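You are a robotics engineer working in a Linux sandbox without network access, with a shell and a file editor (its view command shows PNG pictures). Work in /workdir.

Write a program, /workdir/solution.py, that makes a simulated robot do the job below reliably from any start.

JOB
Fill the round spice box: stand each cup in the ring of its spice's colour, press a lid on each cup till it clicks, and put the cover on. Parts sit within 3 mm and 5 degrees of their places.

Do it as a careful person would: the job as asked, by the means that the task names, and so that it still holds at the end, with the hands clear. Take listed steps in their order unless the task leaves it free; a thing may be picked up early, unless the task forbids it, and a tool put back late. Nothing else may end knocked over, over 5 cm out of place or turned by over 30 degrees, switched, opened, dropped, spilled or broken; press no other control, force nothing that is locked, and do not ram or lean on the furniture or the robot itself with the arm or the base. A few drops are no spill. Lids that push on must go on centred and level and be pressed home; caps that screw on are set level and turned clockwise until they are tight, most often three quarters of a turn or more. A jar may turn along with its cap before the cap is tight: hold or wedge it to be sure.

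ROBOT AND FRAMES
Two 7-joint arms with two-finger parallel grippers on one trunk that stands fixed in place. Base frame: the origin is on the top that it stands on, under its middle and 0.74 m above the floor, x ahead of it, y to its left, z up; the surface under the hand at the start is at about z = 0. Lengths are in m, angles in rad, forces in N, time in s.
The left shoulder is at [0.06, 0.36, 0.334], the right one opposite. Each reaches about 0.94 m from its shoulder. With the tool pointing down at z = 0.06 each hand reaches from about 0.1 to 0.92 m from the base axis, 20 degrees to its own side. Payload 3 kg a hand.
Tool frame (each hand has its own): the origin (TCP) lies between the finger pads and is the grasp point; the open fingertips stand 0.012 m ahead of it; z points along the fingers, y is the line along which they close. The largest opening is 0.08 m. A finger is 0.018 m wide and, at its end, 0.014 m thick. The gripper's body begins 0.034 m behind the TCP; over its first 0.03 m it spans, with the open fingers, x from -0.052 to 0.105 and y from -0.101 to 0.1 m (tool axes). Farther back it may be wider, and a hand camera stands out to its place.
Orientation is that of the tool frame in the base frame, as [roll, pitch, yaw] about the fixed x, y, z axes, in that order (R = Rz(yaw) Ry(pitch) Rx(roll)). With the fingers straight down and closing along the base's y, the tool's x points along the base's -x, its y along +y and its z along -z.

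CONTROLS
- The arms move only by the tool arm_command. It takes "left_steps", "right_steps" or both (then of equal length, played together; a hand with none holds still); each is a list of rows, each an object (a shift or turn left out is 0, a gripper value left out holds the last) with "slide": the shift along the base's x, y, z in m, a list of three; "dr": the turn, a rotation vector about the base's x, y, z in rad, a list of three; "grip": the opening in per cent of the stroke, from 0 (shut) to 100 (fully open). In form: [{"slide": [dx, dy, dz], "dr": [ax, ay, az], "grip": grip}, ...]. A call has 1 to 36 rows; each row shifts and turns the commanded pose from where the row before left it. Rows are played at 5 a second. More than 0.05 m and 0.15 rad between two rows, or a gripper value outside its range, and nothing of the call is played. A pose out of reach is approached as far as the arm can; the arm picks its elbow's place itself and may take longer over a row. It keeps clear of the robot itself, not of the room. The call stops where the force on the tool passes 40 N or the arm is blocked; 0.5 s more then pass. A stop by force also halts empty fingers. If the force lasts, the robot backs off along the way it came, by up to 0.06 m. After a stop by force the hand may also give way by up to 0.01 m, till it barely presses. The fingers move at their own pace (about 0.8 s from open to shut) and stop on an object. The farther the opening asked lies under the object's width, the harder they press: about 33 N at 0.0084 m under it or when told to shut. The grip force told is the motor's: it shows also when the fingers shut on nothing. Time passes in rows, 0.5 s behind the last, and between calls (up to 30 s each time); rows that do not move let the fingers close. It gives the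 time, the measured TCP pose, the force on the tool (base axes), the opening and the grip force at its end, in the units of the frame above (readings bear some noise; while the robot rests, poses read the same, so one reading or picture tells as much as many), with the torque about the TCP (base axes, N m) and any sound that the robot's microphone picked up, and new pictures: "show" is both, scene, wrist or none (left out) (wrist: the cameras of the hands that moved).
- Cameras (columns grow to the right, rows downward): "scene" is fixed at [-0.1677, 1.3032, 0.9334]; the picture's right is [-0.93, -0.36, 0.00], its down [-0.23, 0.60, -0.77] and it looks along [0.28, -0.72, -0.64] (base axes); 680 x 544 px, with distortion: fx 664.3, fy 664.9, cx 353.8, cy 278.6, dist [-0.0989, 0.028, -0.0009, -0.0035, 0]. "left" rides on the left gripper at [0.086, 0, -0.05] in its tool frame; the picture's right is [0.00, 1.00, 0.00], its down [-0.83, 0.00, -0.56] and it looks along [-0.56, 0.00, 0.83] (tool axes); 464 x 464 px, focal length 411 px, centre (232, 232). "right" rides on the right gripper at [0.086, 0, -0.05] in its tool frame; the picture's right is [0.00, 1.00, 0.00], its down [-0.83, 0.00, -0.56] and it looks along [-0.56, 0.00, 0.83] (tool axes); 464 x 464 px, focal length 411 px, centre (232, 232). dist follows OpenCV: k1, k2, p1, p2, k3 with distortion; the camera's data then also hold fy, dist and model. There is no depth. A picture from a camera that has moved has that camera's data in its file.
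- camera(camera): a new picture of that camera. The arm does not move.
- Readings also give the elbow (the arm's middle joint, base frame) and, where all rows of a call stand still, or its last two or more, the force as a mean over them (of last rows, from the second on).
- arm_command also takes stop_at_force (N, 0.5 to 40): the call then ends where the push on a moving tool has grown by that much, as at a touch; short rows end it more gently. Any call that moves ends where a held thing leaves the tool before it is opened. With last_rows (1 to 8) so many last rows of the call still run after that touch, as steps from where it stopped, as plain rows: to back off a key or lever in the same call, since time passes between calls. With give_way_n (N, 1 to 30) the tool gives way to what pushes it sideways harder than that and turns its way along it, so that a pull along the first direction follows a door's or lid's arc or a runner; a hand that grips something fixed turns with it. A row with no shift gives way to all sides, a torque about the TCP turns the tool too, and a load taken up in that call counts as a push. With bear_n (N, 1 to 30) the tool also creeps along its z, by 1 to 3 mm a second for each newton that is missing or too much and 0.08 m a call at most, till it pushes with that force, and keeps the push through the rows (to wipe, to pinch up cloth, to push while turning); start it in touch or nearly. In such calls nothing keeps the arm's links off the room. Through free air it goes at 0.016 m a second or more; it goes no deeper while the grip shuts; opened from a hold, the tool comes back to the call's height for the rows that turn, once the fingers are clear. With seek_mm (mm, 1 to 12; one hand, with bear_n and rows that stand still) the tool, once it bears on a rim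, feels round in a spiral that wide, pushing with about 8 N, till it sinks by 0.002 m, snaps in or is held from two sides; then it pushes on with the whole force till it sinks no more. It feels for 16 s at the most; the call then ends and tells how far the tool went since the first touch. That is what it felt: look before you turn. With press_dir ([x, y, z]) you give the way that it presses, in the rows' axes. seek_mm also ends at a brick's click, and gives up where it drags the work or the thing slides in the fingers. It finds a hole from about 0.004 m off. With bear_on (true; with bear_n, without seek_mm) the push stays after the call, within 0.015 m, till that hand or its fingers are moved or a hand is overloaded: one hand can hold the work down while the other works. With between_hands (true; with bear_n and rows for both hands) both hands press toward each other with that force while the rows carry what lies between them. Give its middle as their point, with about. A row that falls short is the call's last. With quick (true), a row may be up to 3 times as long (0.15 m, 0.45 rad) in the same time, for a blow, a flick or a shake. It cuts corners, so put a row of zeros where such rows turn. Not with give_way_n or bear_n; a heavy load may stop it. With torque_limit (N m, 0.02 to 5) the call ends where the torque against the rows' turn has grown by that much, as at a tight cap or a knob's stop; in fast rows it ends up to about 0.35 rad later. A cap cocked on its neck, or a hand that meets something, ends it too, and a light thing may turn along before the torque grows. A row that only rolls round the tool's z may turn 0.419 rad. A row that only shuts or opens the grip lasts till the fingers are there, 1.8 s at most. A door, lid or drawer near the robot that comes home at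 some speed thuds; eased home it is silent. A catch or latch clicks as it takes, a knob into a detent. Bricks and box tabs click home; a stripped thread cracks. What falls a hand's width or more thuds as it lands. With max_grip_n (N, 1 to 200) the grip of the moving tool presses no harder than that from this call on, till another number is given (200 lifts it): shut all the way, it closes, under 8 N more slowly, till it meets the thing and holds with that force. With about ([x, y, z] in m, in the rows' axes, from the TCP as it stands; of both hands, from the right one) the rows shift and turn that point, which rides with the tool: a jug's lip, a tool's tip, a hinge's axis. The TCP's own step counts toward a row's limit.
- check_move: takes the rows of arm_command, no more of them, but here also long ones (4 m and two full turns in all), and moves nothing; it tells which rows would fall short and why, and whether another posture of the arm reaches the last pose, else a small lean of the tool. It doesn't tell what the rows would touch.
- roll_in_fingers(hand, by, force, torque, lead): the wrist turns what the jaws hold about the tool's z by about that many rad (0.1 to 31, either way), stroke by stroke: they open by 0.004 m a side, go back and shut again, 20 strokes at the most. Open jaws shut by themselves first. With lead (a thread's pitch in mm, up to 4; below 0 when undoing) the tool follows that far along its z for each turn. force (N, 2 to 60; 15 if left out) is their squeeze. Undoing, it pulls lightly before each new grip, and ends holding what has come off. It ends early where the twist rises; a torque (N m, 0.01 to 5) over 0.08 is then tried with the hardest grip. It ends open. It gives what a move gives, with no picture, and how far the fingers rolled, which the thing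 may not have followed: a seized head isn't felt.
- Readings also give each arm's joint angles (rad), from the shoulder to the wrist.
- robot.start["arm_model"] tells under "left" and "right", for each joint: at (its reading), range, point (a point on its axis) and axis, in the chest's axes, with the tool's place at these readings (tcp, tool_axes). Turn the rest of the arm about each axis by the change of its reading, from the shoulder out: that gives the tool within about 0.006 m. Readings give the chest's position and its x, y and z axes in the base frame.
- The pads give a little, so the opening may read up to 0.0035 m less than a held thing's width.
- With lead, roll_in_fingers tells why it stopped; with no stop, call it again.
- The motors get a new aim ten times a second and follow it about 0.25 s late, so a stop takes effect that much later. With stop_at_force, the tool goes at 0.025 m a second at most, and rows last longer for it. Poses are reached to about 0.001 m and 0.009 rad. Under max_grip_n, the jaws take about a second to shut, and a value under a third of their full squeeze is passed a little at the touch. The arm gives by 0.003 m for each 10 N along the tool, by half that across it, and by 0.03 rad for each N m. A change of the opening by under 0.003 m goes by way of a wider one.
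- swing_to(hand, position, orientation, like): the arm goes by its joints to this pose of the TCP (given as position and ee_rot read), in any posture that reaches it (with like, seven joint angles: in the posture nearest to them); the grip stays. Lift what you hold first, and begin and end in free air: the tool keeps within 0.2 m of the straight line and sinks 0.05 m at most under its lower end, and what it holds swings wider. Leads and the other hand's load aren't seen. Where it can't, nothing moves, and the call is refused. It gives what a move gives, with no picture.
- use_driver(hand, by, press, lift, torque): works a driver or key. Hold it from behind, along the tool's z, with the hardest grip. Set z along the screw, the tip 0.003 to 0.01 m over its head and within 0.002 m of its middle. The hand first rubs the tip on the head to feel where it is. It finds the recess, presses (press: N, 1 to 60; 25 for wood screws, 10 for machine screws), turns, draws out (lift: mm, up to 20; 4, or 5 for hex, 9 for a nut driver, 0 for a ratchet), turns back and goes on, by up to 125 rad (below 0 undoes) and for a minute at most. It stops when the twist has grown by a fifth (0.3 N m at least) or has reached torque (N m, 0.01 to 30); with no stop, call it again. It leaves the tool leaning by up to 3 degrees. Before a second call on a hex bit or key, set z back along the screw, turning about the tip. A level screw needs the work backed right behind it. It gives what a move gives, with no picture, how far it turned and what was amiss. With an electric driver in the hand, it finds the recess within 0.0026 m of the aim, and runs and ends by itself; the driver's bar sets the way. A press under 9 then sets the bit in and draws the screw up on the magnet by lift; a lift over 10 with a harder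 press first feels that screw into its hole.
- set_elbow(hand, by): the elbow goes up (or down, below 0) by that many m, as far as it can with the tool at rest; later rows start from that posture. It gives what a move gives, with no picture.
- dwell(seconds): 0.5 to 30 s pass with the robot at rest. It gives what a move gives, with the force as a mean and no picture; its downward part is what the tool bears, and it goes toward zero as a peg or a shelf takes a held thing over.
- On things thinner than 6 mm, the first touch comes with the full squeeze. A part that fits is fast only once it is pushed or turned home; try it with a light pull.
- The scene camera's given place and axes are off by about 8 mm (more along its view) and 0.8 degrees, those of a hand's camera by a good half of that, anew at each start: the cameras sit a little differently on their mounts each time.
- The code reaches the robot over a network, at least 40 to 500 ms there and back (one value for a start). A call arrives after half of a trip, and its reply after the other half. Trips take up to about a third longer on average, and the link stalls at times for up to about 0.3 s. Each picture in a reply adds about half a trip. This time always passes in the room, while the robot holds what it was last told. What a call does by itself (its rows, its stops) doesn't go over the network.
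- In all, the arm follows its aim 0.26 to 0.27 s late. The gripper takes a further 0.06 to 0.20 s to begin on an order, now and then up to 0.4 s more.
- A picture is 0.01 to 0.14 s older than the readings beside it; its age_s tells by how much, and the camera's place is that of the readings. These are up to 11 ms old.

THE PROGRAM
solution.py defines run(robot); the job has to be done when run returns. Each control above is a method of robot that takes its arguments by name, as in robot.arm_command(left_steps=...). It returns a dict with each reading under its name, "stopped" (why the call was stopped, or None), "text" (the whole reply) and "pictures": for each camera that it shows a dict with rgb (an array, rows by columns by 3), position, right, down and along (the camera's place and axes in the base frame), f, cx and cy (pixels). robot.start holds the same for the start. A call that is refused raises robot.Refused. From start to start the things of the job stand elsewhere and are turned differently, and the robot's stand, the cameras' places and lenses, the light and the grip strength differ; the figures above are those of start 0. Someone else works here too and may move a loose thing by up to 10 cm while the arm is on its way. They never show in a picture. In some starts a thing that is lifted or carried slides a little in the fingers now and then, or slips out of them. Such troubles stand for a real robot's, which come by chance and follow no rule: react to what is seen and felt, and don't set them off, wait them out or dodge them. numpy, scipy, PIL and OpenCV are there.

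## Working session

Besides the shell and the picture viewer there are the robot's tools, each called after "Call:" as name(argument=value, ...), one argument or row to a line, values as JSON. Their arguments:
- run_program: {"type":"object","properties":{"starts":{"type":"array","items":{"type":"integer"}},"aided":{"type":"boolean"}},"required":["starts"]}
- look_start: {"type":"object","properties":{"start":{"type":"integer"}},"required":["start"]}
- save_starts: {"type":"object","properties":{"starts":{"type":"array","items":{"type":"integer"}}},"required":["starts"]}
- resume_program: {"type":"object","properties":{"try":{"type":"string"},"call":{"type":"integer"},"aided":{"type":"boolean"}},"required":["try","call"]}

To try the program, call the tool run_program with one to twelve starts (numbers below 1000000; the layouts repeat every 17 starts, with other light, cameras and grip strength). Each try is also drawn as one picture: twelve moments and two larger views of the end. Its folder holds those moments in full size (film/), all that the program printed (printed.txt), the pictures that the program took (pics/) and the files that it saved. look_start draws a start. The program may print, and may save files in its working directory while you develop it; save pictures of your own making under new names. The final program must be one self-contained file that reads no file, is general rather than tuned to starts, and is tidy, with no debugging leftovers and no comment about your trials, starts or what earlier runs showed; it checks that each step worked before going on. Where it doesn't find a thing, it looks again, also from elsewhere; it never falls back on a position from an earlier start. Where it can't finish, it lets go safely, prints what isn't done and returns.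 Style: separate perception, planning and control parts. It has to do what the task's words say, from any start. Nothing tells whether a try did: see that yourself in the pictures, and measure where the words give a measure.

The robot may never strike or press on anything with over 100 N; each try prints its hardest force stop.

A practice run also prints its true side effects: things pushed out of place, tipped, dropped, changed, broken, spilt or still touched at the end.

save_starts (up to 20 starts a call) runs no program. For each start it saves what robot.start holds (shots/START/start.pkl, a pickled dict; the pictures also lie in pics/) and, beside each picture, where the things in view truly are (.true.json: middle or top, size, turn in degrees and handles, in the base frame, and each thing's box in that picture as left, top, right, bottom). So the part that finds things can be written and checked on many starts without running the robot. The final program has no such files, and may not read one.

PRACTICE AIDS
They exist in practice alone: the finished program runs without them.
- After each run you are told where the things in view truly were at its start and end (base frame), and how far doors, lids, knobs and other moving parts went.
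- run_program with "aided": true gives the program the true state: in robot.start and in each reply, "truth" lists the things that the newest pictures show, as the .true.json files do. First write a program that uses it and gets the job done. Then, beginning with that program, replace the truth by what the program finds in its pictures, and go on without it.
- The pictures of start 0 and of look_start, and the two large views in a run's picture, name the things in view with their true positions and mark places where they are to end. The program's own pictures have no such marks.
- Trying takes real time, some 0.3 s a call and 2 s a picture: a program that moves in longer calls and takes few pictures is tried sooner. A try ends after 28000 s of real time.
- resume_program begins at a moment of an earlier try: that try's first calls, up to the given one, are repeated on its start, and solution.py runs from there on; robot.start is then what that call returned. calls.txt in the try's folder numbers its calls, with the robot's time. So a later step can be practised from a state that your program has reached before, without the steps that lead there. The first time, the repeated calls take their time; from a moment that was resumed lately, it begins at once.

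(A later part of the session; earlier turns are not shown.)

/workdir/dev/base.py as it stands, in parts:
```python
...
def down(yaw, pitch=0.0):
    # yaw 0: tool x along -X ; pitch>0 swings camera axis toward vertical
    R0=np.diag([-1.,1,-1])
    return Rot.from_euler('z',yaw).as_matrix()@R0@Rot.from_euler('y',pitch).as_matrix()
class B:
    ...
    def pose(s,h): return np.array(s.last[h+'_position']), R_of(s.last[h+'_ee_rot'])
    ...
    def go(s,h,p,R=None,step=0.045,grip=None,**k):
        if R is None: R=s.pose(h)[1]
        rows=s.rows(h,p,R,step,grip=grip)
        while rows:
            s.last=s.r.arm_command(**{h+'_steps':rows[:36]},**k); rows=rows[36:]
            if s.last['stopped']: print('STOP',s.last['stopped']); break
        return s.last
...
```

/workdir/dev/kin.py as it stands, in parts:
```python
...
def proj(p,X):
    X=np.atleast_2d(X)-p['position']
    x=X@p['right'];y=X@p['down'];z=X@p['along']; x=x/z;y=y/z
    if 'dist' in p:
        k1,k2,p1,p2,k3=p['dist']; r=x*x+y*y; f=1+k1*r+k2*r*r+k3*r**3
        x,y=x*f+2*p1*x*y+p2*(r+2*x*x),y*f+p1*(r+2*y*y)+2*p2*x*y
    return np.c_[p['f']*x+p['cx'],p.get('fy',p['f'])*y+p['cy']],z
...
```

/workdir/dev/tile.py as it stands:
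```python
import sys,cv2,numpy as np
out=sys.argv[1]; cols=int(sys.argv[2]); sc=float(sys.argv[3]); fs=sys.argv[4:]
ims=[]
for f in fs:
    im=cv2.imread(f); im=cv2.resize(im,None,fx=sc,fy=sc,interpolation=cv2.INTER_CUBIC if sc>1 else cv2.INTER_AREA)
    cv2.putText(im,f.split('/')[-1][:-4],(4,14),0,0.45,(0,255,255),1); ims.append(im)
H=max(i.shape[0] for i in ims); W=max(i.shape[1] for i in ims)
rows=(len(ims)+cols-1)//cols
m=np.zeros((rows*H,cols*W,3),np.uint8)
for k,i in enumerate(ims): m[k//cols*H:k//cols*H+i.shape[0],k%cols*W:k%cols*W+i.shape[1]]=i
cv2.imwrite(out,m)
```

Call:
run_program(
  starts=[9,10,11,12,13,14,15,16],
  aided=true,
)

```text
start 9: the program ran to its end; ended at 31 s after 20 calls; force stops 0; side effects: none; picture: runs/006_start9/film.png
truly, at the start (base frame, m): round spice box middle [0.323, 0.35, 0.018], turned -83.0 degrees; salt cup middle [0.211, -0.013, 0.02], turned -165.0 degrees; turmeric cup middle [0.377, 0.034, 0.02], turned 149.0 degrees; chilli cup middle [0.371, 0.173, 0.02], turned 176.0 degrees; cardamom cup middle [0.274, 0.069, 0.02], turned 73.0 degrees; pepper cup middle [0.044, 0.176, 0.02], turned 148.0 degrees; coriander cup middle [0.484, 0.439, 0.02], turned 175.0 degrees; cinnamon cup middle [0.492, 0.14, 0.02], turned -70.0 degrees; box cover middle [0.419, 0.597, 0.028], turned 91.0 degrees; cup lid middle [0.475, -0.006, 0.006], turned -78.0 degrees; cup lid middle [0.247, 0.186, 0.006], turned -6.0 degrees; cup lid middle [0.257, 0.571, 0.006], turned 13.0 degrees; cup lid middle [0.132, 0.208, 0.006], turned -81.0 degrees; narrow sleeve middle [0.41, -0.18, 0.036], turned 90.0 degrees; steel post middle [0.33, -0.19, 0.072], turned 90.0 degrees; steel post middle [0.33, -0.25,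 0.072], turned 90.0 degrees
truly, at the end (base frame, m): round spice box middle [0.323, 0.35, 0.018], turned -83.0 degrees; salt cup middle [0.211, -0.013, 0.02], turned -165.0 degrees; turmeric cup middle [0.377, 0.034, 0.02], turned 149.0 degrees; chilli cup middle [0.371, 0.173, 0.02], turned 176.0 degrees; cardamom cup middle [0.274, 0.069, 0.02], turned 73.0 degrees; pepper cup middle [0.044, 0.176, 0.02], turned 148.0 degrees; coriander cup middle [0.484, 0.439, 0.02], turned 175.0 degrees; cinnamon cup middle [0.492, 0.14, 0.02], turned -70.0 degrees; box cover middle [0.419, 0.597, 0.028], turned 91.0 degrees; cup lid middle [0.475, -0.006, 0.006], turned -78.0 degrees; cup lid middle [0.247, 0.186, 0.006], turned -6.0 degrees; cup lid middle [0.257, 0.571, 0.006], turned 13.0 degrees; cup lid middle [0.132, 0.208, 0.006], turned -81.0 degrees; cup lid middle [0.072, 0.72, 0.006], turned 90.0 degrees; cup lid middle [0.147, 0.573, 0.006], turned 126.0 degrees; cup lid middle [0.2, 0.764, 0.006], turned 105.0 degrees

start 10: the program ran to its end; ended at 27 s after 20 calls; force stops 0; side effects: none; picture: runs/006_start10/film.png
truly, at the start (base frame, m): round spice box middle [0.335, 0.04, 0.018], turned -90.0 degrees; salt cup middle [0.093, -0.143, 0.02], turned -38.0 degrees; turmeric cup middle [0.495, -0.067, 0.02], turned -49.0 degrees; chilli cup middle [0.4, -0.184, 0.02], turned -127.0 degrees; pepper cup middle [0.183, -0.121, 0.02], turned -81.0 degrees; coriander cup middle [0.208, -0.207, 0.02], turned 116.0 degrees; cinnamon cup middle [0.171, -0.018, 0.02], turned 106.0 degrees; box cover middle [0.406, 0.312, 0.028], turned 88.0 degrees; cup lid middle [0.497, 0.053, 0.006], turned 130.0 degrees; cup lid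 middle [0.545, -0.225, 0.006], turned 179.0 degrees; cup lid middle [0.095, 0.236, 0.006], turned 47.0 degrees; cup lid middle [0.149, 0.1, 0.006], turned -113.0 degrees; cup lid middle [0.21, 0.381, 0.006], turned -9.0 degrees; cup lid middle [0.163, 0.475, 0.006], turned -76.0 degrees; cup lid middle [0.187, 0.204, 0.006], turned 15.0 degrees; leaflet middle [0.657, 0.062, 0.133], turned -92.0 degrees
truly, at the end (base frame, m): round spice box middle [0.335, 0.04, 0.018], turned -90.0 degrees; salt cup middle [0.093, -0.143, 0.02], turned -38.0 degrees; turmeric cup middle [0.495, -0.067, 0.02], turned -49.0 degrees; chilli cup middle [0.4, -0.184, 0.02], turned -127.0 degrees; cardamom cup middle [0.391, -0.341, 0.02], turned 12.0 degrees; pepper cup middle [0.183, -0.121, 0.02], turned -81.0 degrees; coriander cup middle [0.208, -0.207, 0.02], turned 116.0 degrees; cinnamon cup middle [0.171, -0.018, 0.02], turned 106.0 degrees; box cover middle [0.406, 0.312, 0.028], turned 88.0 degrees; cup lid middle [0.497, 0.053, 0.006], turned 130.0 degrees; cup lid middle [0.095, 0.236, 0.006], turned 47.0 degrees; cup lid middle [0.149, 0.1, 0.006], turned -113.0 degrees; cup lid middle [0.21, 0.381, 0.006], turned -9.0 degrees; cup lid middle [0.163, 0.475, 0.006], turned -76.0 degrees; cup lid middle [0.187, 0.204, 0.006], turned 15.0 degrees

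start 11: the program ran to its end; ended at 25 s after 20 calls; force stops 0; side effects: none; picture: runs/006_start11/film.png
truly, at the start (base frame, m): round spice box middle [0.336, 0.128, 0.018], turned -90.0 degrees; salt cup middle [0.294, -0.112, 0.02], turned -175.0 degrees; turmeric cup middle [0.179, -0.243, 0.02], turned -169.0 degrees; chilli cup middle [0.246, -0.046, 0.02], turned -89.0 degrees; cardamom cup middle [0.421, -0.031, 0.02], turned -86.0 degrees; pepper cup middle [0.308, -0.207, 0.02], turned -14.0 degrees; coriander cup middle [0.405, -0.104, 0.02], turned 87.0 degrees; cinnamon cup middle [0.554, -0.173, 0.02], turned 146.0 degrees; box cover middle [0.398, 0.371, 0.028], turned 94.0 degrees; cup lid middle [0.171, -0.106, 0.006], turned -92.0 degrees; cup lid middle [0.466, -0.208, 0.006], turned -95.0 degrees; cup lid middle [0.138, 0.217, 0.006], turned -69.0 degrees; cup lid middle [0.18, 0.13, 0.006], turned -21.0 degrees; cup lid middle [0.199, 0.408, 0.006], turned 110.0 degrees; cup lid middle [0.192, 0.3, 0.006], turned 159.0 degrees; cup lid middle [0.246, 0.57, 0.006], turned -76.0 degrees
truly, at the end (base frame, m): round spice box middle [0.336, 0.128, 0.018], turned -90.0 degrees; salt cup middle [0.294, -0.112, 0.02], turned -175.0 degrees; turmeric cup middle [0.179, -0.243, 0.02], turned -169.0 degrees; chilli cup middle [0.246, -0.046, 0.02], turned -89.0 degrees; cardamom cup middle [0.421, -0.031, 0.02], turned -86.0 degrees; pepper cup middle [0.308, -0.207, 0.02], turned -14.0 degrees; coriander cup middle [0.405, -0.104, 0.02], turned 87.0 degrees; cinnamon cup middle [0.554, -0.173, 0.02], turned 146.0 degrees; box cover middle [0.398, 0.371, 0.028], turned 94.0 degrees; cup lid middle [0.171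, -0.106, 0.006], turned -92.0 degrees; cup lid middle [0.466, -0.208, 0.006], turned -95.0 degrees; cup lid middle [0.138, 0.217, 0.006], turned -69.0 degrees; cup lid middle [0.18, 0.13, 0.006], turned -21.0 degrees; cup lid middle [0.199, 0.408, 0.006], turned 110.0 degrees; cup lid middle [0.192, 0.3, 0.006], turned 159.0 degrees; cup lid middle [0.246, 0.57, 0.006], turned -76.0 degrees

start 12: the program ran to its end; ended at 27 s after 20 calls; force stops 0; side effects: none; picture: runs/006_start12/film.png
truly, at the start (base frame, m): round spice box middle [0.342, 0.152, 0.018], turned -91.0 degrees; salt cup middle [0.403, -0.282, 0.02], turned 130.0 degrees; turmeric cup middle [0.12, -0.088, 0.02], turned -134.0 degrees; chilli cup middle [0.138, 0.033, 0.02], turned 104.0 degrees; cardamom cup middle [0.123, -0.173, 0.02], turned 47.0 degrees; pepper cup middle [0.353, -0.16, 0.02], turned -108.0 degrees; coriander cup middle [0.303, -0.019, 0.02], turned 141.0 degrees; cinnamon cup middle [0.392, -0.06, 0.02], turned -94.0 degrees; box cover middle [0.402, 0.425, 0.028], turned 91.0 degrees; cup lid middle [0.477, -0.15, 0.006], turned -62.0 degrees; cup lid middle [0.265, -0.213, 0.006], turned 23.0 degrees; cup lid middle [0.056, 0.169, 0.006], turned 21.0 degrees; cup lid middle [0.141, 0.135, 0.006], turned -161.0 degrees; cup lid middle [0.145, 0.46, 0.006], turned 65.0 degrees; cup lid middle [0.356, 0.605, 0.006], turned 64.0 degrees; leaflet middle [0.628, 0.034, 0.133], turned -90.0 degrees
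truly, at the end (base frame, m): round spice box middle [0.342, 0.152, 0.018], turned -91.0 degrees; salt cup middle [0.403, -0.282, 0.02], turned 130.0 degrees; turmeric cup middle [0.12, -0.088, 0.02], turned -134.0 degrees; chilli cup middle [0.138, 0.033, 0.02], turned 104.0 degrees; cardamom cup middle [0.123, -0.173, 0.02], turned 47.0 degrees; pepper cup middle [0.353, -0.16, 0.02], turned -108.0 degrees; coriander cup middle [0.303, -0.019, 0.02], turned 141.0 degrees; cinnamon cup middle [0.392, -0.06, 0.02], turned -94.0 degrees; box cover middle [0.402, 0.425, 0.028], turned 91.0 degrees; cup lid middle [0.477, -0.15, 0.006], turned -62.0 degrees; cup lid middle [0.265, -0.213, 0.006], turned 23.0 degrees; cup lid middle [0.056, 0.169, 0.006], turned 21.0 degrees; cup lid middle [0.141, 0.135, 0.006], turned -161.0 degrees; cup lid middle [0.205, 0.544, 0.006], turned -15.0 degrees; cup lid middle [0.145, 0.46, 0.006], turned 65.0 degrees; cup lid middle [0.356, 0.605, 0.006], turned 64.0 degrees

start 13: the program ran to its end; ended at 27 s after 20 calls; force stops 0; side effects: none; picture: runs/006_start13/film.png
truly, at the start (base frame, m): round spice box middle [0.329, 0.453, 0.018], turned -91.0 degrees; salt cup middle [0.514, 0.03, 0.02], turned 152.0 degrees; turmeric cup middle [0.397, 0.252, 0.02], turned 90.0 degrees; chilli cup middle [0.531, 0.29, 0.02], turned 112.0 degrees; cardamom cup middle [0.283, 0.206, 0.02], turned -99.0 degrees; coriander cup middle [0.529, 0.182, 0.02], turned 68.0 degrees; cinnamon cup middle [0.431, 0.034, 0.02], turned -125.0 degrees; box cover middle [0.4, 0.698, 0.028], turned 90.0 degrees; cup lid middle [0.148, 0.16, 0.006], turned -1.0 degrees; cup lid middle [0.378, 0.164, 0.006], turned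 -154.0 degrees; cup lid middle [0.292, 0.867, 0.006], turned -30.0 degrees; cup lid middle [0.2, 0.661, 0.006], turned 162.0 degrees; cup lid middle [0.094, 0.529, 0.006], turned 81.0 degrees; cup lid middle [0.174, 0.745, 0.006], turned -54.0 degrees; cup lid middle [0.03, 0.724, 0.006], turned -69.0 degrees; curry powder box middle [0.035, 1.02, 0.01], turned -86.0 degrees
truly, at the end (base frame, m): round spice box middle [0.329, 0.453, 0.018], turned -91.0 degrees; salt cup middle [0.514, 0.03, 0.02], turned 152.0 degrees; turmeric cup middle [0.397, 0.252, 0.02], turned 90.0 degrees; chilli cup middle [0.531, 0.29, 0.02], turned 112.0 degrees; cardamom cup middle [0.283, 0.206, 0.02], turned -99.0 degrees; pepper cup middle [0.314, 0.283, 0.02], turned -68.0 degrees; coriander cup middle [0.529, 0.182, 0.02], turned 68.0 degrees; cinnamon cup middle [0.431, 0.034, 0.02], turned -125.0 degrees; box cover middle [0.4, 0.698, 0.028], turned 90.0 degrees; cup lid middle [0.148, 0.16, 0.006], turned -1.0 degrees; cup lid middle [0.378, 0.164, 0.006], turned -154.0 degrees; cup lid middle [0.292, 0.867, 0.006], turned -30.0 degrees; cup lid middle [0.2, 0.661, 0.006], turned 162.0 degrees; cup lid middle [0.094, 0.529, 0.006], turned 81.0 degrees; cup lid middle [0.174, 0.745, 0.006], turned -54.0 degrees; cup lid middle [0.03, 0.724, 0.006], turned -69.0 degrees

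start 14: the program ran to its end; ended at 31 s after 20 calls; force stops 0; side effects: none; picture: runs/006_start14/film.png
truly, at the start (base frame, m): round spice box middle [0.359, 0.253, 0.018], turned -96.0 degrees; salt cup middle [0.175, -0.122, 0.02], turned -115.0 degrees; turmeric cup middle [0.18, -0.206, 0.02], turned 5.0 degrees; chilli cup middle [0.164, 0.086, 0.02], turned 25.0 degrees; cardamom cup middle [0.534, -0.046, 0.02], turned 93.0 degrees; pepper cup middle [0.098, 0.172, 0.02], turned -79.0 degrees; coriander cup middle [0.278, -0.143, 0.02], turned -48.0 degrees; cinnamon cup middle [0.507, 0.033, 0.02], turned -70.0 degrees; box cover middle [0.422, 0.509, 0.028], turned 86.0 degrees; cup lid middle [0.383, 0.031, 0.006], turned -11.0 degrees; cup lid middle [0.407, -0.11, 0.006], turned 169.0 degrees; cup lid middle [0.244, 0.467, 0.006], turned 119.0 degrees; cup lid middle [0.166, 0.272, 0.006], turned -2.0 degrees; cup lid middle [0.256, 0.675, 0.006], turned -36.0 degrees; cup lid middle [0.402, 0.677, 0.006], turned 134.0 degrees; leaflet middle [0.66, 0.301, 0.133], turned -92.0 degrees
truly, at the end (base frame, m): round spice box middle [0.359, 0.253, 0.018], turned -96.0 degrees; salt cup middle [0.175, -0.122, 0.02], turned -115.0 degrees; turmeric cup middle [0.18, -0.206, 0.02], turned 5.0 degrees; chilli cup middle [0.164, 0.086, 0.02], turned 25.0 degrees; cardamom cup middle [0.534, -0.046, 0.02], turned 93.0 degrees; pepper cup middle [0.098, 0.172, 0.02], turned -79.0 degrees; coriander cup middle [0.278, -0.143, 0.02], turned -48.0 degrees; cinnamon cup middle [0.507, 0.033, 0.02], turned -70.0 degrees; box cover middle [0.422, 0.509, 0.028], turned 86.0 degrees; cup lid middle [0.383, 0.031, 0.006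], turned -11.0 degrees; cup lid middle [0.407, -0.11, 0.006], turned 169.0 degrees; cup lid middle [0.244, 0.467, 0.006], turned 119.0 degrees; cup lid middle [0.166, 0.272, 0.006], turned -2.0 degrees; cup lid middle [0.076, 0.5, 0.006], turned 57.0 degrees; cup lid middle [0.256, 0.675, 0.006], turned -36.0 degrees; cup lid middle [0.402, 0.677, 0.006], turned 134.0 degrees

start 15: the program ran to its end; ended at 26 s after 20 calls; force stops 0; side effects: none; picture: runs/006_start15/film.png
truly, at the start (base frame, m): round spice box middle [0.327, -0.049, 0.018], turned -89.0 degrees; salt cup middle [0.397, -0.276, 0.02], turned -148.0 degrees; turmeric cup middle [0.302, -0.261, 0.02], turned 97.0 degrees; chilli cup middle [0.162, -0.138, 0.02], turned -9.0 degrees; cardamom cup middle [0.255, -0.372, 0.02], turned 8.0 degrees; pepper cup middle [0.488, -0.489, 0.02], turned 125.0 degrees; coriander cup middle [0.108, -0.05, 0.02], turned -149.0 degrees; cinnamon cup middle [0.531, -0.327, 0.02], turned 71.0 degrees; box cover middle [0.404, 0.224, 0.028], turned 88.0 degrees; cup lid middle [0.41, -0.364, 0.006], turned -42.0 degrees; cup lid middle [0.381, -0.464, 0.006], turned 76.0 degrees; cup lid middle [0.042, 0.237, 0.006], turned -146.0 degrees; cup lid middle [0.186, -0.22, 0.006], turned -19.0 degrees; cup lid middle [0.162, 0.25, 0.006], turned 65.0 degrees; cup lid middle [0.154, 0.144, 0.006], turned -46.0 degrees; cup lid middle [0.243, 0.299, 0.006], turned 72.0 degrees
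truly, at the end (base frame, m): round spice box middle [0.327, -0.049, 0.018], turned -89.0 degrees; salt cup middle [0.397, -0.276, 0.02], turned -148.0 degrees; turmeric cup middle [0.302, -0.261, 0.02], turned 97.0 degrees; chilli cup middle [0.162, -0.138, 0.02], turned -9.0 degrees; cardamom cup middle [0.255, -0.372, 0.02], turned 8.0 degrees; coriander cup middle [0.108, -0.05, 0.02], turned -149.0 degrees; cinnamon cup middle [0.531, -0.327, 0.02], turned 71.0 degrees; box cover middle [0.404, 0.224, 0.028], turned 88.0 degrees; cup lid middle [0.41, -0.364, 0.006], turned -42.0 degrees; cup lid middle [0.381, -0.464, 0.006], turned 76.0 degrees; cup lid middle [0.042, 0.237, 0.006], turned -146.0 degrees; cup lid middle [0.186, -0.22, 0.006], turned -19.0 degrees; cup lid middle [0.162, 0.25, 0.006], turned 65.0 degrees; cup lid middle [0.154, 0.144, 0.006], turned -46.0 degrees; cup lid middle [0.243, 0.299, 0.006], turned 72.0 degrees

start 16: the program ran to its end; ended at 26 s after 20 calls; force stops 0; side effects: none; picture: runs/006_start16/film.png
truly, at the start (base frame, m): round spice box middle [0.323, 0.035, 0.018], turned -85.0 degrees; salt cup middle [0.5, -0.204, 0.02], turned 89.0 degrees; turmeric cup middle [0.426, -0.249, 0.02], turned -76.0 degrees; chilli cup middle [0.163, -0.147, 0.02], turned 93.0 degrees; cardamom cup middle [0.265, -0.304, 0.02], turned -153.0 degrees; pepper cup middle [0.337, -0.189, 0.02], turned 110.0 degrees; coriander cup middle [0.559, -0.346, 0.02], turned -149.0 degrees; cinnamon cup middle [0.513, 0.026, 0.02], turned -143.0 degrees; box cover middle [0.372, 0.302, 0.028], turned 97.0 degrees; cup lid middle [0.424, -0.164, 0.006], turned 122.0 degrees; cup lid middle [0.443, -0.361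, 0.006], turned -40.0 degrees; cup lid middle [0.199, 0.45, 0.006], turned -44.0 degrees; cup lid middle [0.197, 0.284, 0.006], turned 91.0 degrees; cup lid middle [0.298, 0.489, 0.006], turned -11.0 degrees; leaflet middle [0.666, 0.002, 0.133], turned -90.0 degrees; narrow sleeve middle [0.41, -0.48, 0.036], turned 90.0 degrees
truly, at the end (base frame, m): round spice box middle [0.323, 0.035, 0.018], turned -85.0 degrees; salt cup middle [0.5, -0.204, 0.02], turned 89.0 degrees; turmeric cup middle [0.426, -0.249, 0.02], turned -76.0 degrees; chilli cup middle [0.163, -0.147, 0.02], turned 93.0 degrees; cardamom cup middle [0.265, -0.304, 0.02], turned -153.0 degrees; pepper cup middle [0.337, -0.189, 0.02], turned 110.0 degrees; coriander cup middle [0.559, -0.346, 0.02], turned -149.0 degrees; cinnamon cup middle [0.513, 0.026, 0.02], turned -143.0 degrees; box cover middle [0.372, 0.302, 0.028], turned 97.0 degrees; cup lid middle [0.424, -0.164, 0.006], turned 122.0 degrees; cup lid middle [0.443, -0.361, 0.006], turned -40.0 degrees; cup lid middle [0.107, 0.077, 0.006], turned 170.0 degrees; cup lid middle [0.093, 0.155, 0.006], turned 113.0 degrees; cup lid middle [0.199, 0.45, 0.006], turned -44.0 degrees; cup lid middle [0.197, 0.284, 0.006], turned 91.0 degrees; cup lid middle [0.298, 0.489, 0.006], turned -11.0 degrees
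```

```bash
cd /workdir; cat > dev/lay.py <<'E'
import pickle,glob,json,numpy as np
L={}
for i in range(17):
    f=sorted(glob.glob(f'runs/00[456]_start{i}/survey.pkl'))[0]
    d=pickle.load(open(f,'rb')); T={(t['name'],tuple(t['centre'])):t for t in d['truth']}
    for c in ['scene','left','right']:
        for t in json.load(open(f'shots/{i}/pics/000_{c}.true.json'))['things']: T[(t['name'],tuple(t['centre']))]=t
    L[i]=list(T.values())
    parts=[t for t in L[i] if 'cup' in t['name']]
    rr=sorted((round(min(np.hypot(t['centre'][0]-.06,t['centre'][1]-y) for y in(.36,-.36)),3),'L' if 'lid' in t['name'] else 'C') for t in parts)
    P=np.array([t['centre'][:2] for t in parts]); D=np.linalg.norm(P[:,None]-P,axis=2)+np.eye(len(P))
    print(i,len(parts),[f'{a}{b}' for a,b in rr if a<.25],'mast %.3f'%np.hypot(*P.T).min(),'gap %.3f'%D.min())
pickle.dump(L,open('dev/layouts.pkl','wb'))
seen=set()
for i in (0,9,6,2,13):
  for t in L[i]:
    if 'cup' not in t['name'] and 'box' not in t['name'] and (t['name'],t['centre'][0]) not in seen: print(i,t['name'],t['centre'],t['size']); seen.add((t['name'],t['centre'][0]))
E
python3 dev/lay.py
```

```text
0 14 ['0.131L', '0.161L', '0.235L'] mast 0.136 gap 0.089
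1 14 ['0.131C', '0.174L', '0.176C', '0.205L', '0.207L', '0.208L'] mast 0.142 gap 0.079
2 14 ['0.13L', '0.137L', '0.212L', '0.222C', '0.222C', '0.234C'] mast 0.157 gap 0.083
3 14 ['0.209C', '0.219L'] mast 0.201 gap 0.085
4 14 ['0.146L', '0.169L', '0.205C', '0.216L'] mast 0.105 gap 0.084
5 14 ['0.157C', '0.173C', '0.236L'] mast 0.149 gap 0.094
6 14 ['0.138L', '0.143L', '0.23C', '0.245L'] mast 0.106 gap 0.084
7 14 ['0.135C', '0.145L'] mast 0.116 gap 0.098
8 14 ['0.143L', '0.149C', '0.17L', '0.191L', '0.197L', '0.203C'] mast 0.154 gap 0.075
9 14 ['0.168L', '0.185C', '0.23L'] mast 0.181 gap 0.094
10 14 ['0.129L', '0.151L', '0.154L', '0.201L', '0.213C', '0.219C'] mast 0.171 gap 0.090
11 14 ['0.145L', '0.147L', '0.163L', '0.167C'] mast 0.201 gap 0.075
12 14 ['0.131L', '0.191L', '0.197C', '0.234L', '0.239L'] mast 0.142 gap 0.085
13 14 ['0.172L', '0.219L'] mast 0.218 gap 0.083
14 14 ['0.138L', '0.141L', '0.192C', '0.195C', '0.213L'] mast 0.185 gap 0.083
15 14 ['0.124L', '0.15L', '0.188L', '0.193L', '0.195C', '0.236L', '0.244C'] mast 0.119 gap 0.085
16 14 ['0.157L', '0.166L', '0.208L', '0.213C', '0.237C'] mast 0.132 gap 0.079
0 leaflet [0.656, 0.356, 0.133] [0.42, 0.193, 0.265]
0 narrow sleeve [0.41, -0.18, 0.036] [0.048, 0.048, 0.072]
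0 steel post [0.33, -0.31, 0.072] [0.012, 0.012, 0.133]
0 leaflet [0.659, -0.48, 0.133] [0.42, 0.193, 0.265]
9 leaflet [0.663, 0.3, 0.133] [0.42, 0.193, 0.265]
6 leaflet [0.654, -0.098, 0.133] [0.42, 0.193, 0.265]
```

```bash
cd /workdir; cat > dev/x.py <<'E'
def aim(cam,target,roll=0):
    a=np.array(target,float)-cam; a/=np.linalg.norm(a)
    r=np.cross([0,0,1],a); r/=np.linalg.norm(r); d=np.cross(a,r)
    C=np.c_[r,d,a]@Rot.from_euler('z',roll).as_matrix(); M=np.array([[0,1,0],[-.8275,0,-.5614],[-.5614,0,.8275]]).T
    R=Rot.from_matrix(C@M.T).as_matrix(); return np.array(cam)-R@[0.086,0,-0.05],R
def run(robot):
    b=B(robot); shots=[]
    def view(h,cam,tg,roll=0):
        p,R=aim(np.array(cam,float),tg,roll)
        try: b.last=robot.swing_to(hand=h,position=list(map(float,p)),orientation=Rot.from_matrix(R).as_euler('xyz').tolist())
        except robot.Refused as x: print(cam,x); return
        r=robot.camera(camera=h); shots.append(dict(hand=h,pic=r['pictures'][h],ql=b.last['left_joint angles'],qr=b.last['right_joint angles']))
    for h in ('left','right'):
        p,_=b.pose(h); b.go(h,[p[0],p[1],0.42])
    b.go('left',[0.4,0.6,0.42],down(0.6))
    view('right',[0.25,-0.05,0.3],[0.05,0.36,0.1])
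    view('right',[0.4,0.1,0.3],[0.05,0.36,0.1])
    view('right',[0.35,0.0,0.35],[0,0,0.15])
    view('right',[0.3,-0.7,0.45],[0.3,-0.9,0])
    view('left',[0.3,0.75,0.3],[0.05,0.36,0.1])
    view('left',[0.45,0.4,0.3],[0.05,0.36,0.05])
    view('left',[0.3,0.15,0.3],[0,0,0.15])
    pickle.dump(shots,open('shots.pkl','wb'))
E
cat dev/base.py dev/kin.py dev/x.py > solution.py
```

```text
(no output)
```

Call:
run_program(
  starts=[3],
)

```text
start 3: the program ran to its end; ended at 27 s after 17 calls; force stops 0; side effects: none; picture: runs/007_start3/film.png
truly, at the start (base frame, m): round spice box middle [0.339, 0.336, 0.018], turned -3.0 degrees; salt cup middle [0.283, -0.066, 0.02], turned -137.0 degrees; turmeric cup middle [0.147, 0.17, 0.02], turned 173.0 degrees; chilli cup middle [0.326, 0.045, 0.02], turned 156.0 degrees; cardamom cup middle [0.339, 0.162, 0.02], turned -91.0 degrees; pepper cup middle [0.189, -0.086, 0.02], turned -157.0 degrees; coriander cup middle [0.504, 0.264, 0.02], turned 130.0 degrees; cinnamon cup middle [0.404, 0.08, 0.02], turned -75.0 degrees; box cover middle [0.385, 0.597, 0.028], turned 91.0 degrees; cup lid middle [0.195, 0.048, 0.006], turned 48.0 degrees; cup lid middle [0.448, 0.168, 0.006], turned 71.0 degrees; cup lid middle [0.22, 0.509, 0.006], turned -138.0 degrees; cup lid middle [0.515, 0.396, 0.006], turned -86.0 degrees; cup lid middle [0.354, 0.755, 0.006], turned 8.0 degrees; cup lid middle [0.194, 0.64, 0.006], turned -169.0 degrees; cup lid middle [0.134, 0.738, 0.006], turned 61.0 degrees
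truly, at the end (base frame, m): salt cup middle [0.283, -0.066, 0.02], turned -137.0 degrees; turmeric cup middle [0.147, 0.17, 0.02], turned 173.0 degrees; chilli cup middle [0.326, 0.045, 0.02], turned 156.0 degrees; cardamom cup middle [0.339, 0.162, 0.02], turned -91.0 degrees; pepper cup middle [0.189, -0.086, 0.02], turned -157.0 degrees; coriander cup middle [0.504, 0.264, 0.02], turned 130.0 degrees; cinnamon cup middle [0.404, 0.08, 0.02], turned -75.0 degrees; cup lid middle [0.195, 0.048, 0.006], turned 48.0 degrees; cup lid middle [0.448, 0.168, 0.006], turned 71.0 degrees; cup lid middle [0.22, 0.509, 0.006], turned -138.0 degrees; cup lid middle [0.515, 0.396, 0.006], turned -86.0 degrees; cup lid middle [0.354, 0.755, 0.006], turned 8.0 degrees; wick tube middle [0.235, -0.175, 0.031], turned 90.0 degrees; steel post middle [0.33, -0.19, 0.072], turned 90.0 degrees; wick tube middle [0.235, -0.225, 0.031], turned 90.0 degrees; wick tube middle [0.28, -0.225, 0.031], turned 90.0 degrees
```

```bash
cd /workdir; cat > dev/t2.py <<'E'
import sys; sys.path.insert(0,'dev')
from kin import *
import pickle,cv2
S=pickle.load(open('runs/007_start3/shots.pkl','rb'))
for k,s in enumerate(S):
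    p=s['pic']; im=np.ascontiguousarray(p['rgb'][:,:,::-1])
    def line(P,c):
        uv,z=proj(p,np.array(P)); 
        if z.min()>0.02: cv2.polylines(im,[uv.astype(np.int32)],False,c,1)
    a=np.linspace(0,6.283,40)
    for z,r in ((0,.1),(0.14,.06)):
        line(np.c_[.06+r*np.cos(a),.36+r*np.sin(a),0*a+z],(0,0,255))
    line(np.c_[-.02+.05*np.cos(a),.05*np.sin(a),0*a],(0,0,255))
    for z in np.arange(0,.5,.05): line([[0,0,z],[0,0,z+.01]],(0,255,0))
    cv2.imwrite(f'dev/o{k}.png',im)
E
python3 dev/t2.py; python3 dev/tile.py dev/a.png 3 1 dev/o{0,1,2,4,5,6}.png
```

```text
(no output)
```

View /workdir/dev/a.png

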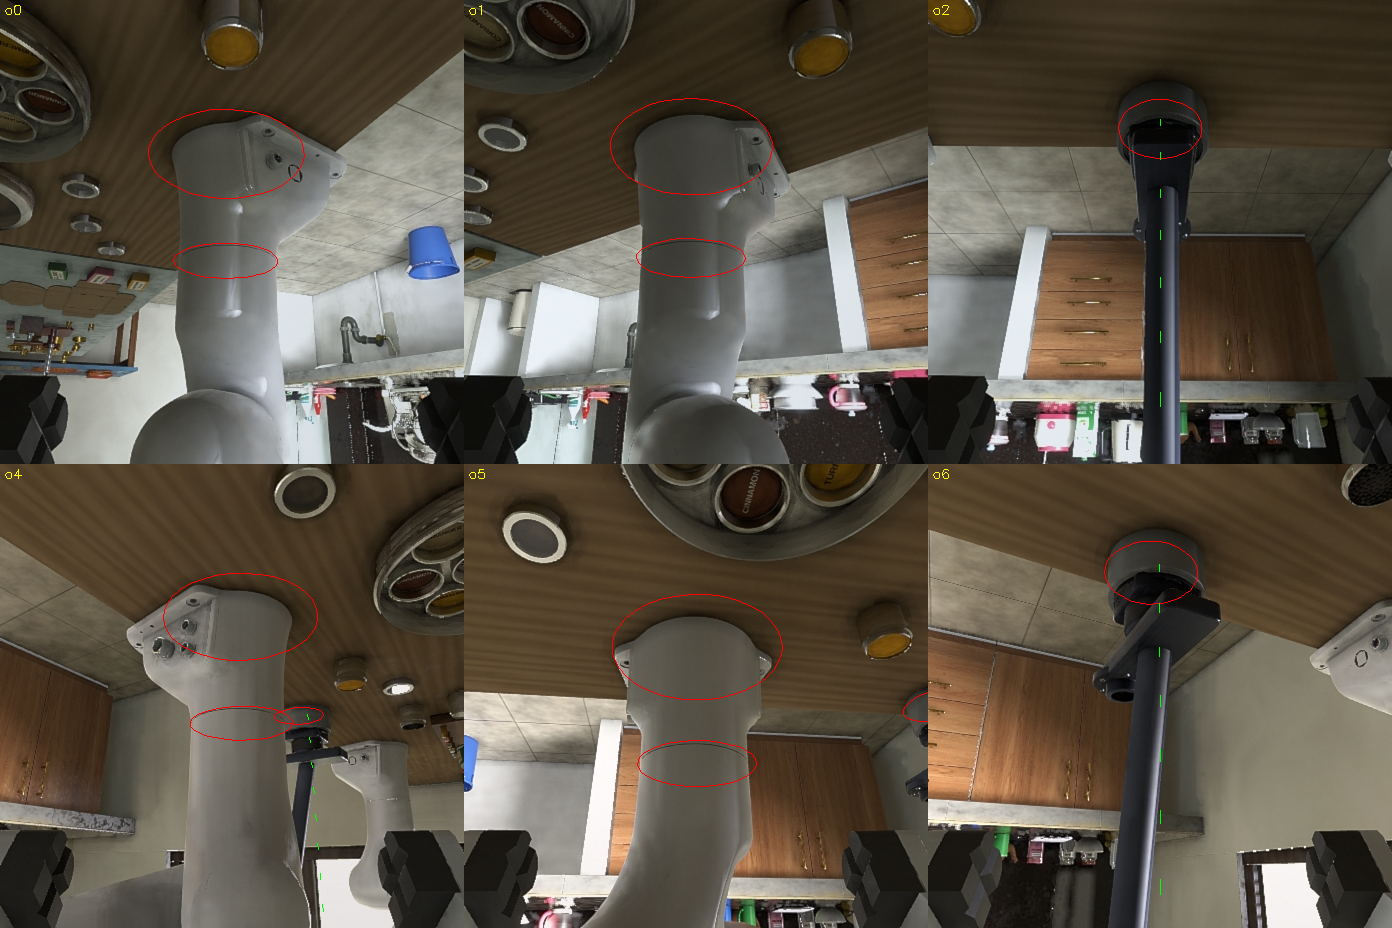

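```bash
cd /workdir; cat > dev/x.py <<'E'
import re
def run(robot):
    b=B(robot)
    for h in ('left','right'):
        p,_=b.pose(h); b.go(h,[p[0],p[1],0.42])
    b.go('left',[0.4,0.7,0.42],down(0.78))
    b.go('right',[0.40,0.0,0.25],down(0.8))
    def probe(name,c,az,z,yaw,pitch=0,r0=0.27):
        p0,R0=b.pose('right'); u=np.array([np.cos(az),np.sin(az),0]); st=np.array([c[0],c[1],z])+r0*u
        rows=[{'slide':(st-p0).tolist(),'dr':[0,0,yaw-0.8]},{'dr':Rot.from_matrix(down(yaw,pitch)@down(yaw).T).as_rotvec().tolist()},{'slide':(-r0*u).tolist()}]
        t=robot.check_move(right_steps=rows)['text']
        m=re.search(r'short: row ([\d, ]+) \(row \d+: (.*?); short by ([\d.]+)',t)
        print(name,'az %.2f z %.3f yaw %.2f pitch %.2f'%(az,z,yaw,pitch),(m.group(1),m.group(2)[-16:],m.group(3)) if m else t)
    az=-0.9
    for z in (0.014,0.06,0.12,0.2):
        probe('back',(0.06,.36),az,z,az+np.pi)
        probe('cam',(0.06,.36),az,z,az+2*np.pi-0.001 if 0 else az)
        probe('side',(0.06,.36),az,z,az+np.pi/2)
    for pitch in (-0.17,-0.35,-0.6):
        for z in (0.014,0.06): probe('back',(0.06,.36),az,z,az+np.pi,pitch)
    for z in (0.014,0.035,0.06,0.12,0.2):
        probe('mast back',(0,0),0,z,np.pi)
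        probe('mast side',(0,0),0,z,np.pi/2)
        probe('mast cam',(0,0),0,z,0)
    for z in (0.014,0.06):
        probe('mast back',(0,0),0.8,z,np.pi-.01+0.0)
        probe('mast back',(0,0),0.0,z,np.pi,-0.3)
        probe('mast cam',(0,0),0.0,z,0,0.55)
E
cat dev/base.py dev/kin.py dev/x.py > solution.py
```

```text
(no output)
```

Call:
run_program(
  starts=[3],
)

```text
start 3: the program ran to its end; ended at 13 s after 43 calls; force stops 0; side effects: none; picture: runs/008_start3/film.png
truly, at the start (base frame, m): round spice box middle [0.339, 0.336, 0.018], turned -3.0 degrees; salt cup middle [0.283, -0.066, 0.02], turned -137.0 degrees; turmeric cup middle [0.147, 0.17, 0.02], turned 173.0 degrees; chilli cup middle [0.326, 0.045, 0.02], turned 156.0 degrees; cardamom cup middle [0.339, 0.162, 0.02], turned -91.0 degrees; pepper cup middle [0.189, -0.086, 0.02], turned -157.0 degrees; coriander cup middle [0.504, 0.264, 0.02], turned 130.0 degrees; cinnamon cup middle [0.404, 0.08, 0.02], turned -75.0 degrees; box cover middle [0.385, 0.597, 0.028], turned 91.0 degrees; cup lid middle [0.195, 0.048, 0.006], turned 48.0 degrees; cup lid middle [0.448, 0.168, 0.006], turned 71.0 degrees; cup lid middle [0.22, 0.509, 0.006], turned -138.0 degrees; cup lid middle [0.515, 0.396, 0.006], turned -86.0 degrees; cup lid middle [0.354, 0.755, 0.006], turned 8.0 degrees; cup lid middle [0.194, 0.64, 0.006], turned -169.0 degrees; cup lid middle [0.134, 0.738, 0.006], turned 61.0 degrees
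truly, at the end (base frame, m): round spice box middle [0.339, 0.336, 0.018], turned -3.0 degrees; turmeric cup middle [0.147, 0.17, 0.02], turned 173.0 degrees; chilli cup middle [0.326, 0.045, 0.02], turned 156.0 degrees; cardamom cup middle [0.339, 0.162, 0.02], turned -91.0 degrees; pepper cup middle [0.189, -0.086, 0.02], turned -157.0 degrees; coriander cup middle [0.504, 0.264, 0.02], turned 130.0 degrees; cinnamon cup middle [0.404, 0.08, 0.02], turned -75.0 degrees; box cover middle [0.385, 0.597, 0.028], turned 91.0 degrees; cup lid middle [0.195, 0.048, 0.006], turned 48.0 degrees; cup lid middle [0.448, 0.168, 0.006], turned 71.0 degrees; cup lid middle [0.22, 0.509, 0.006], turned -138.0 degrees; cup lid middle [0.515, 0.396, 0.006], turned -86.0 degrees; cup lid middle [0.354, 0.755, 0.006], turned 8.0 degrees; cup lid middle [0.194, 0.64, 0.006], turned -169.0 degrees; cup lid middle [0.134, 0.738, 0.006], turned 61.0 degrees; drilled holder middle [0.283, -0.25, 0.011], turned -90.0 degrees
et the other arm', '0.199')
side az -0.90 z 0.120 yaw 0.67 pitch 0.00 ('3', 'et the other arm', '0.196')
back az -0.90 z 0.200 yaw 2.24 pitch 0.00 ('3', 'et the other arm', '0.198')
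cam az -0.90 z 0.200 yaw -0.90 pitch 0.00 ('3', 'et the other arm', '0.199')
side az -0.90 z 0.200 yaw 0.67 pitch 0.00 ('3', 'et the other arm', '0.242')
back az -0.90 z 0.014 yaw 2.24 pitch -0.17 ('3', "the robot's body", '0.149')
back az -0.90 z 0.060 yaw 2.24 pitch -0.17 ('3', "the robot's body", '0.149')
back az -0.90 z 0.014 yaw 2.24 pitch -0.35 ('3', "the robot's body", '0.141')
back az -0.90 z 0.060 yaw 2.24 pitch -0.35 ('3', "the robot's body", '0.141')
back az -0.90 z 0.014 yaw 2.24 pitch -0.60 ('3', "the robot's body", '0.124')
back az -0.90 z 0.060 yaw 2.24 pitch -0.60 ('3', "the robot's body", '0.124')
mast back az 0.00 z 0.014 yaw 3.14 pitch 0.00 ('3', "the robot's body", '0.085')
mast side az 0.00 z 0.014 yaw 1.57 pitch 0.00 ('3', "the robot's body", '0.146')
mast cam az 0.00 z 0.014 yaw 0.00 pitch 0.00 ('3', "the robot's body", '0.142')
mast back az 0.00 z 0.035 yaw 3.14 pitch 0.00 ('3', "the robot's body", '0.085')
mast side az 0.00 z 0.035 yaw 1.57 pitch 0.00 ('3', "the robot's body", '0.135')
mast cam az 0.00 z 0.035 yaw 0.00 pitch 0.00 ('3', "the robot's body", '0.134')
mast back az 0.00 z 0.060 yaw 3.14 pitch 0.00 ('3', "the robot's body", '0.069')
mast side az 0.00 z 0.060 yaw 1.57 pitch 0.00 ('3', "the robot's body", '0.122')
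mast cam az 0.00 z 0.060 yaw 0.00 pitch 0.00 ('3', "the robot's body", '0.122')
mast back az 0.00 z 0.120 yaw 3.14 pitch 0.00 ('3', "the robot's body", '0.056')
mast side az 0.00 z 0.120 yaw 1.57 pitch 0.00 ('3', "the robot's body", '0.106')
mast cam az 0.00 z 0.120 yaw 0.00 pitch 0.00 ('3', "the robot's body", '0.108')
mast back az 0.00 z 0.200 yaw 3.14 pitch 0.00 ('3', "the robot's body", '0.041')
mast side az 0.00 z 0.200 yaw 1.57 pitch 0.00 ('3', "the robot's body", '0.089')
mast cam az 0.00 z 0.200 yaw 0.00 pitch 0.00 ('3', "the robot's body", '0.092')
mast back az 0.80 z 0.014 yaw 3.13 pitch 0.00 ('3', "the robot's body", '0.093')
mast back az 0.00 z 0.014 yaw 3.14 pitch -0.30 ('3', "the robot's body", '0.071')
mast cam az 0.00 z 0.014 yaw 0.00 pitch 0.55 ('3', "the robot's body", '0.074')
mast back az 0.80 z 0.060 yaw 3.13 pitch 0.00 ('3', "the robot's body", '0.072')
mast back az 0.00 z 0.060 yaw 3.14 pitch -0.30 ('3', "the robot's body", '0.062')
mast cam az 0.00 z 0.060 yaw 0.00 pitch 0.55 ('3', "the robot's body", '0.064')
```

```bash
cd /workdir; cat $(ls -d runs/* | tail -1)/printed.txt
```

```text
back az -0.90 z 0.014 yaw 2.24 pitch 0.00 ('3', 'et the other arm', '0.158')
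cam az -0.90 z 0.014 yaw -0.90 pitch 0.00 ('3', "the robot's body", '0.216')
side az -0.90 z 0.014 yaw 0.67 pitch 0.00 ('3', "the robot's body", '0.209')
back az -0.90 z 0.060 yaw 2.24 pitch 0.00 ('3', 'et the other arm', '0.186')
cam az -0.90 z 0.060 yaw -0.90 pitch 0.00 ('3', "the robot's body", '0.216')
side az -0.90 z 0.060 yaw 0.67 pitch 0.00 ('3', "the robot's body", '0.209')
back az -0.90 z 0.120 yaw 2.24 pitch 0.00 ('3', 'et the other arm', '0.197')
cam az -0.90 z 0.120 yaw -0.90 pitch 0.00 ('3', 'et the other arm', '0.199')
side az -0.90 z 0.120 yaw 0.67 pitch 0.00 ('3', 'et the other arm', '0.196')
back az -0.90 z 0.200 yaw 2.24 pitch 0.00 ('3', 'et the other arm', '0.198')
cam az -0.90 z 0.200 yaw -0.90 pitch 0.00 ('3', 'et the other arm', '0.199')
side az -0.90 z 0.200 yaw 0.67 pitch 0.00 ('3', 'et the other arm', '0.242')
back az -0.90 z 0.014 yaw 2.24 pitch -0.17 ('3', "the robot's body", '0.149')
back az -0.90 z 0.060 yaw 2.24 pitch -0.17 ('3', "the robot's body", '0.149')
back az -0.90 z 0.014 yaw 2.24 pitch -0.35 ('3', "the robot's body", '0.141')
back az -0.90 z 0.060 yaw 2.24 pitch -0.35 ('3', "the robot's body", '0.141')
back az -0.90 z 0.014 yaw 2.24 pitch -0.60 ('3', "the robot's body", '0.124')
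back az -0.90 z 0.060 yaw 2.24 pitch -0.60 ('3', "the robot's body", '0.124')
mast back az 0.00 z 0.014 yaw 3.14 pitch 0.00 ('3', "the robot's body", '0.085')
mast side az 0.00 z 0.014 yaw 1.57 pitch 0.00 ('3', "the robot's body", '0.146')
mast cam az 0.00 z 0.014 yaw 0.00 pitch 0.00 ('3', "the robot's body", '0.142')
mast back az 0.00 z 0.035 yaw 3.14 pitch 0.00 ('3', "the robot's body", '0.085')
mast side az 0.00 z 0.035 yaw 1.57 pitch 0.00 ('3', "the robot's body", '0.135')
mast cam az 0.00 z 0.035 yaw 0.00 pitch 0.00 ('3', "the robot's body", '0.134')
mast back az 0.00 z 0.060 yaw 3.14 pitch 0.00 ('3', "the robot's body", '0.069')
mast side az 0.00 z 0.060 yaw 1.57 pitch 0.00 ('3', "the robot's body", '0.122')
mast cam az 0.00 z 0.060 yaw 0.00 pitch 0.00 ('3', "the robot's body", '0.122')
mast back az 0.00 z 0.120 yaw 3.14 pitch 0.00 ('3', "the robot's body", '0.056')
mast side az 0.00 z 0.120 yaw 1.57 pitch 0.00 ('3', "the robot's body", '0.106')
mast cam az 0.00 z 0.120 yaw 0.00 pitch 0.00 ('3', "the robot's body", '0.108')
mast back az 0.00 z 0.200 yaw 3.14 pitch 0.00 ('3', "the robot's body", '0.041')
mast side az 0.00 z 0.200 yaw 1.57 pitch 0.00 ('3', "the robot's body", '0.089')
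mast cam az 0.00 z 0.200 yaw 0.00 pitch 0.00 ('3', "the robot's body", '0.092')
mast back az 0.80 z 0.014 yaw 3.13 pitch 0.00 ('3', "the robot's body", '0.093')
mast back az 0.00 z 0.014 yaw 3.14 pitch -0.30 ('3', "the robot's body", '0.071')
mast cam az 0.00 z 0.014 yaw 0.00 pitch 0.55 ('3', "the robot's body", '0.074')
mast back az 0.80 z 0.060 yaw 3.13 pitch 0.00 ('3', "the robot's body", '0.072')
mast back az 0.00 z 0.060 yaw 3.14 pitch -0.30 ('3', "the robot's body", '0.062')
mast cam az 0.00 z 0.060 yaw 0.00 pitch 0.55 ('3', "the robot's body", '0.064')
```

```bash
cd /workdir; python3 - <<'E'
s=open('dev/x.py').read()
s=s[:s.index('    az=-0.9')]+'''    for az in (-1.4,-1.2,-1.0,-0.8,-0.6,-0.4,-0.2,0):
        probe('cam',(0.06,.36),az,0.014,az)
    for z in (0.0,0.03,0.07,0.1,0.12,0.14,0.16,0.18,0.22,0.26,0.3,0.34):
        probe('tip',(0.06,.36),-0.9,z,-0.9+np.pi,-1.5,r0=0.2)
    for z in (0.0,0.03,0.05,0.07,0.09,0.11,0.13,0.16,0.3,0.5):
        probe('masttip',(0.0,.0),0,z,np.pi,-1.5,r0=0.15)
'''
open('dev/x.py','w').write(s)
E
cat dev/base.py dev/kin.py dev/x.py > solution.py
```

```text
(no output)
```

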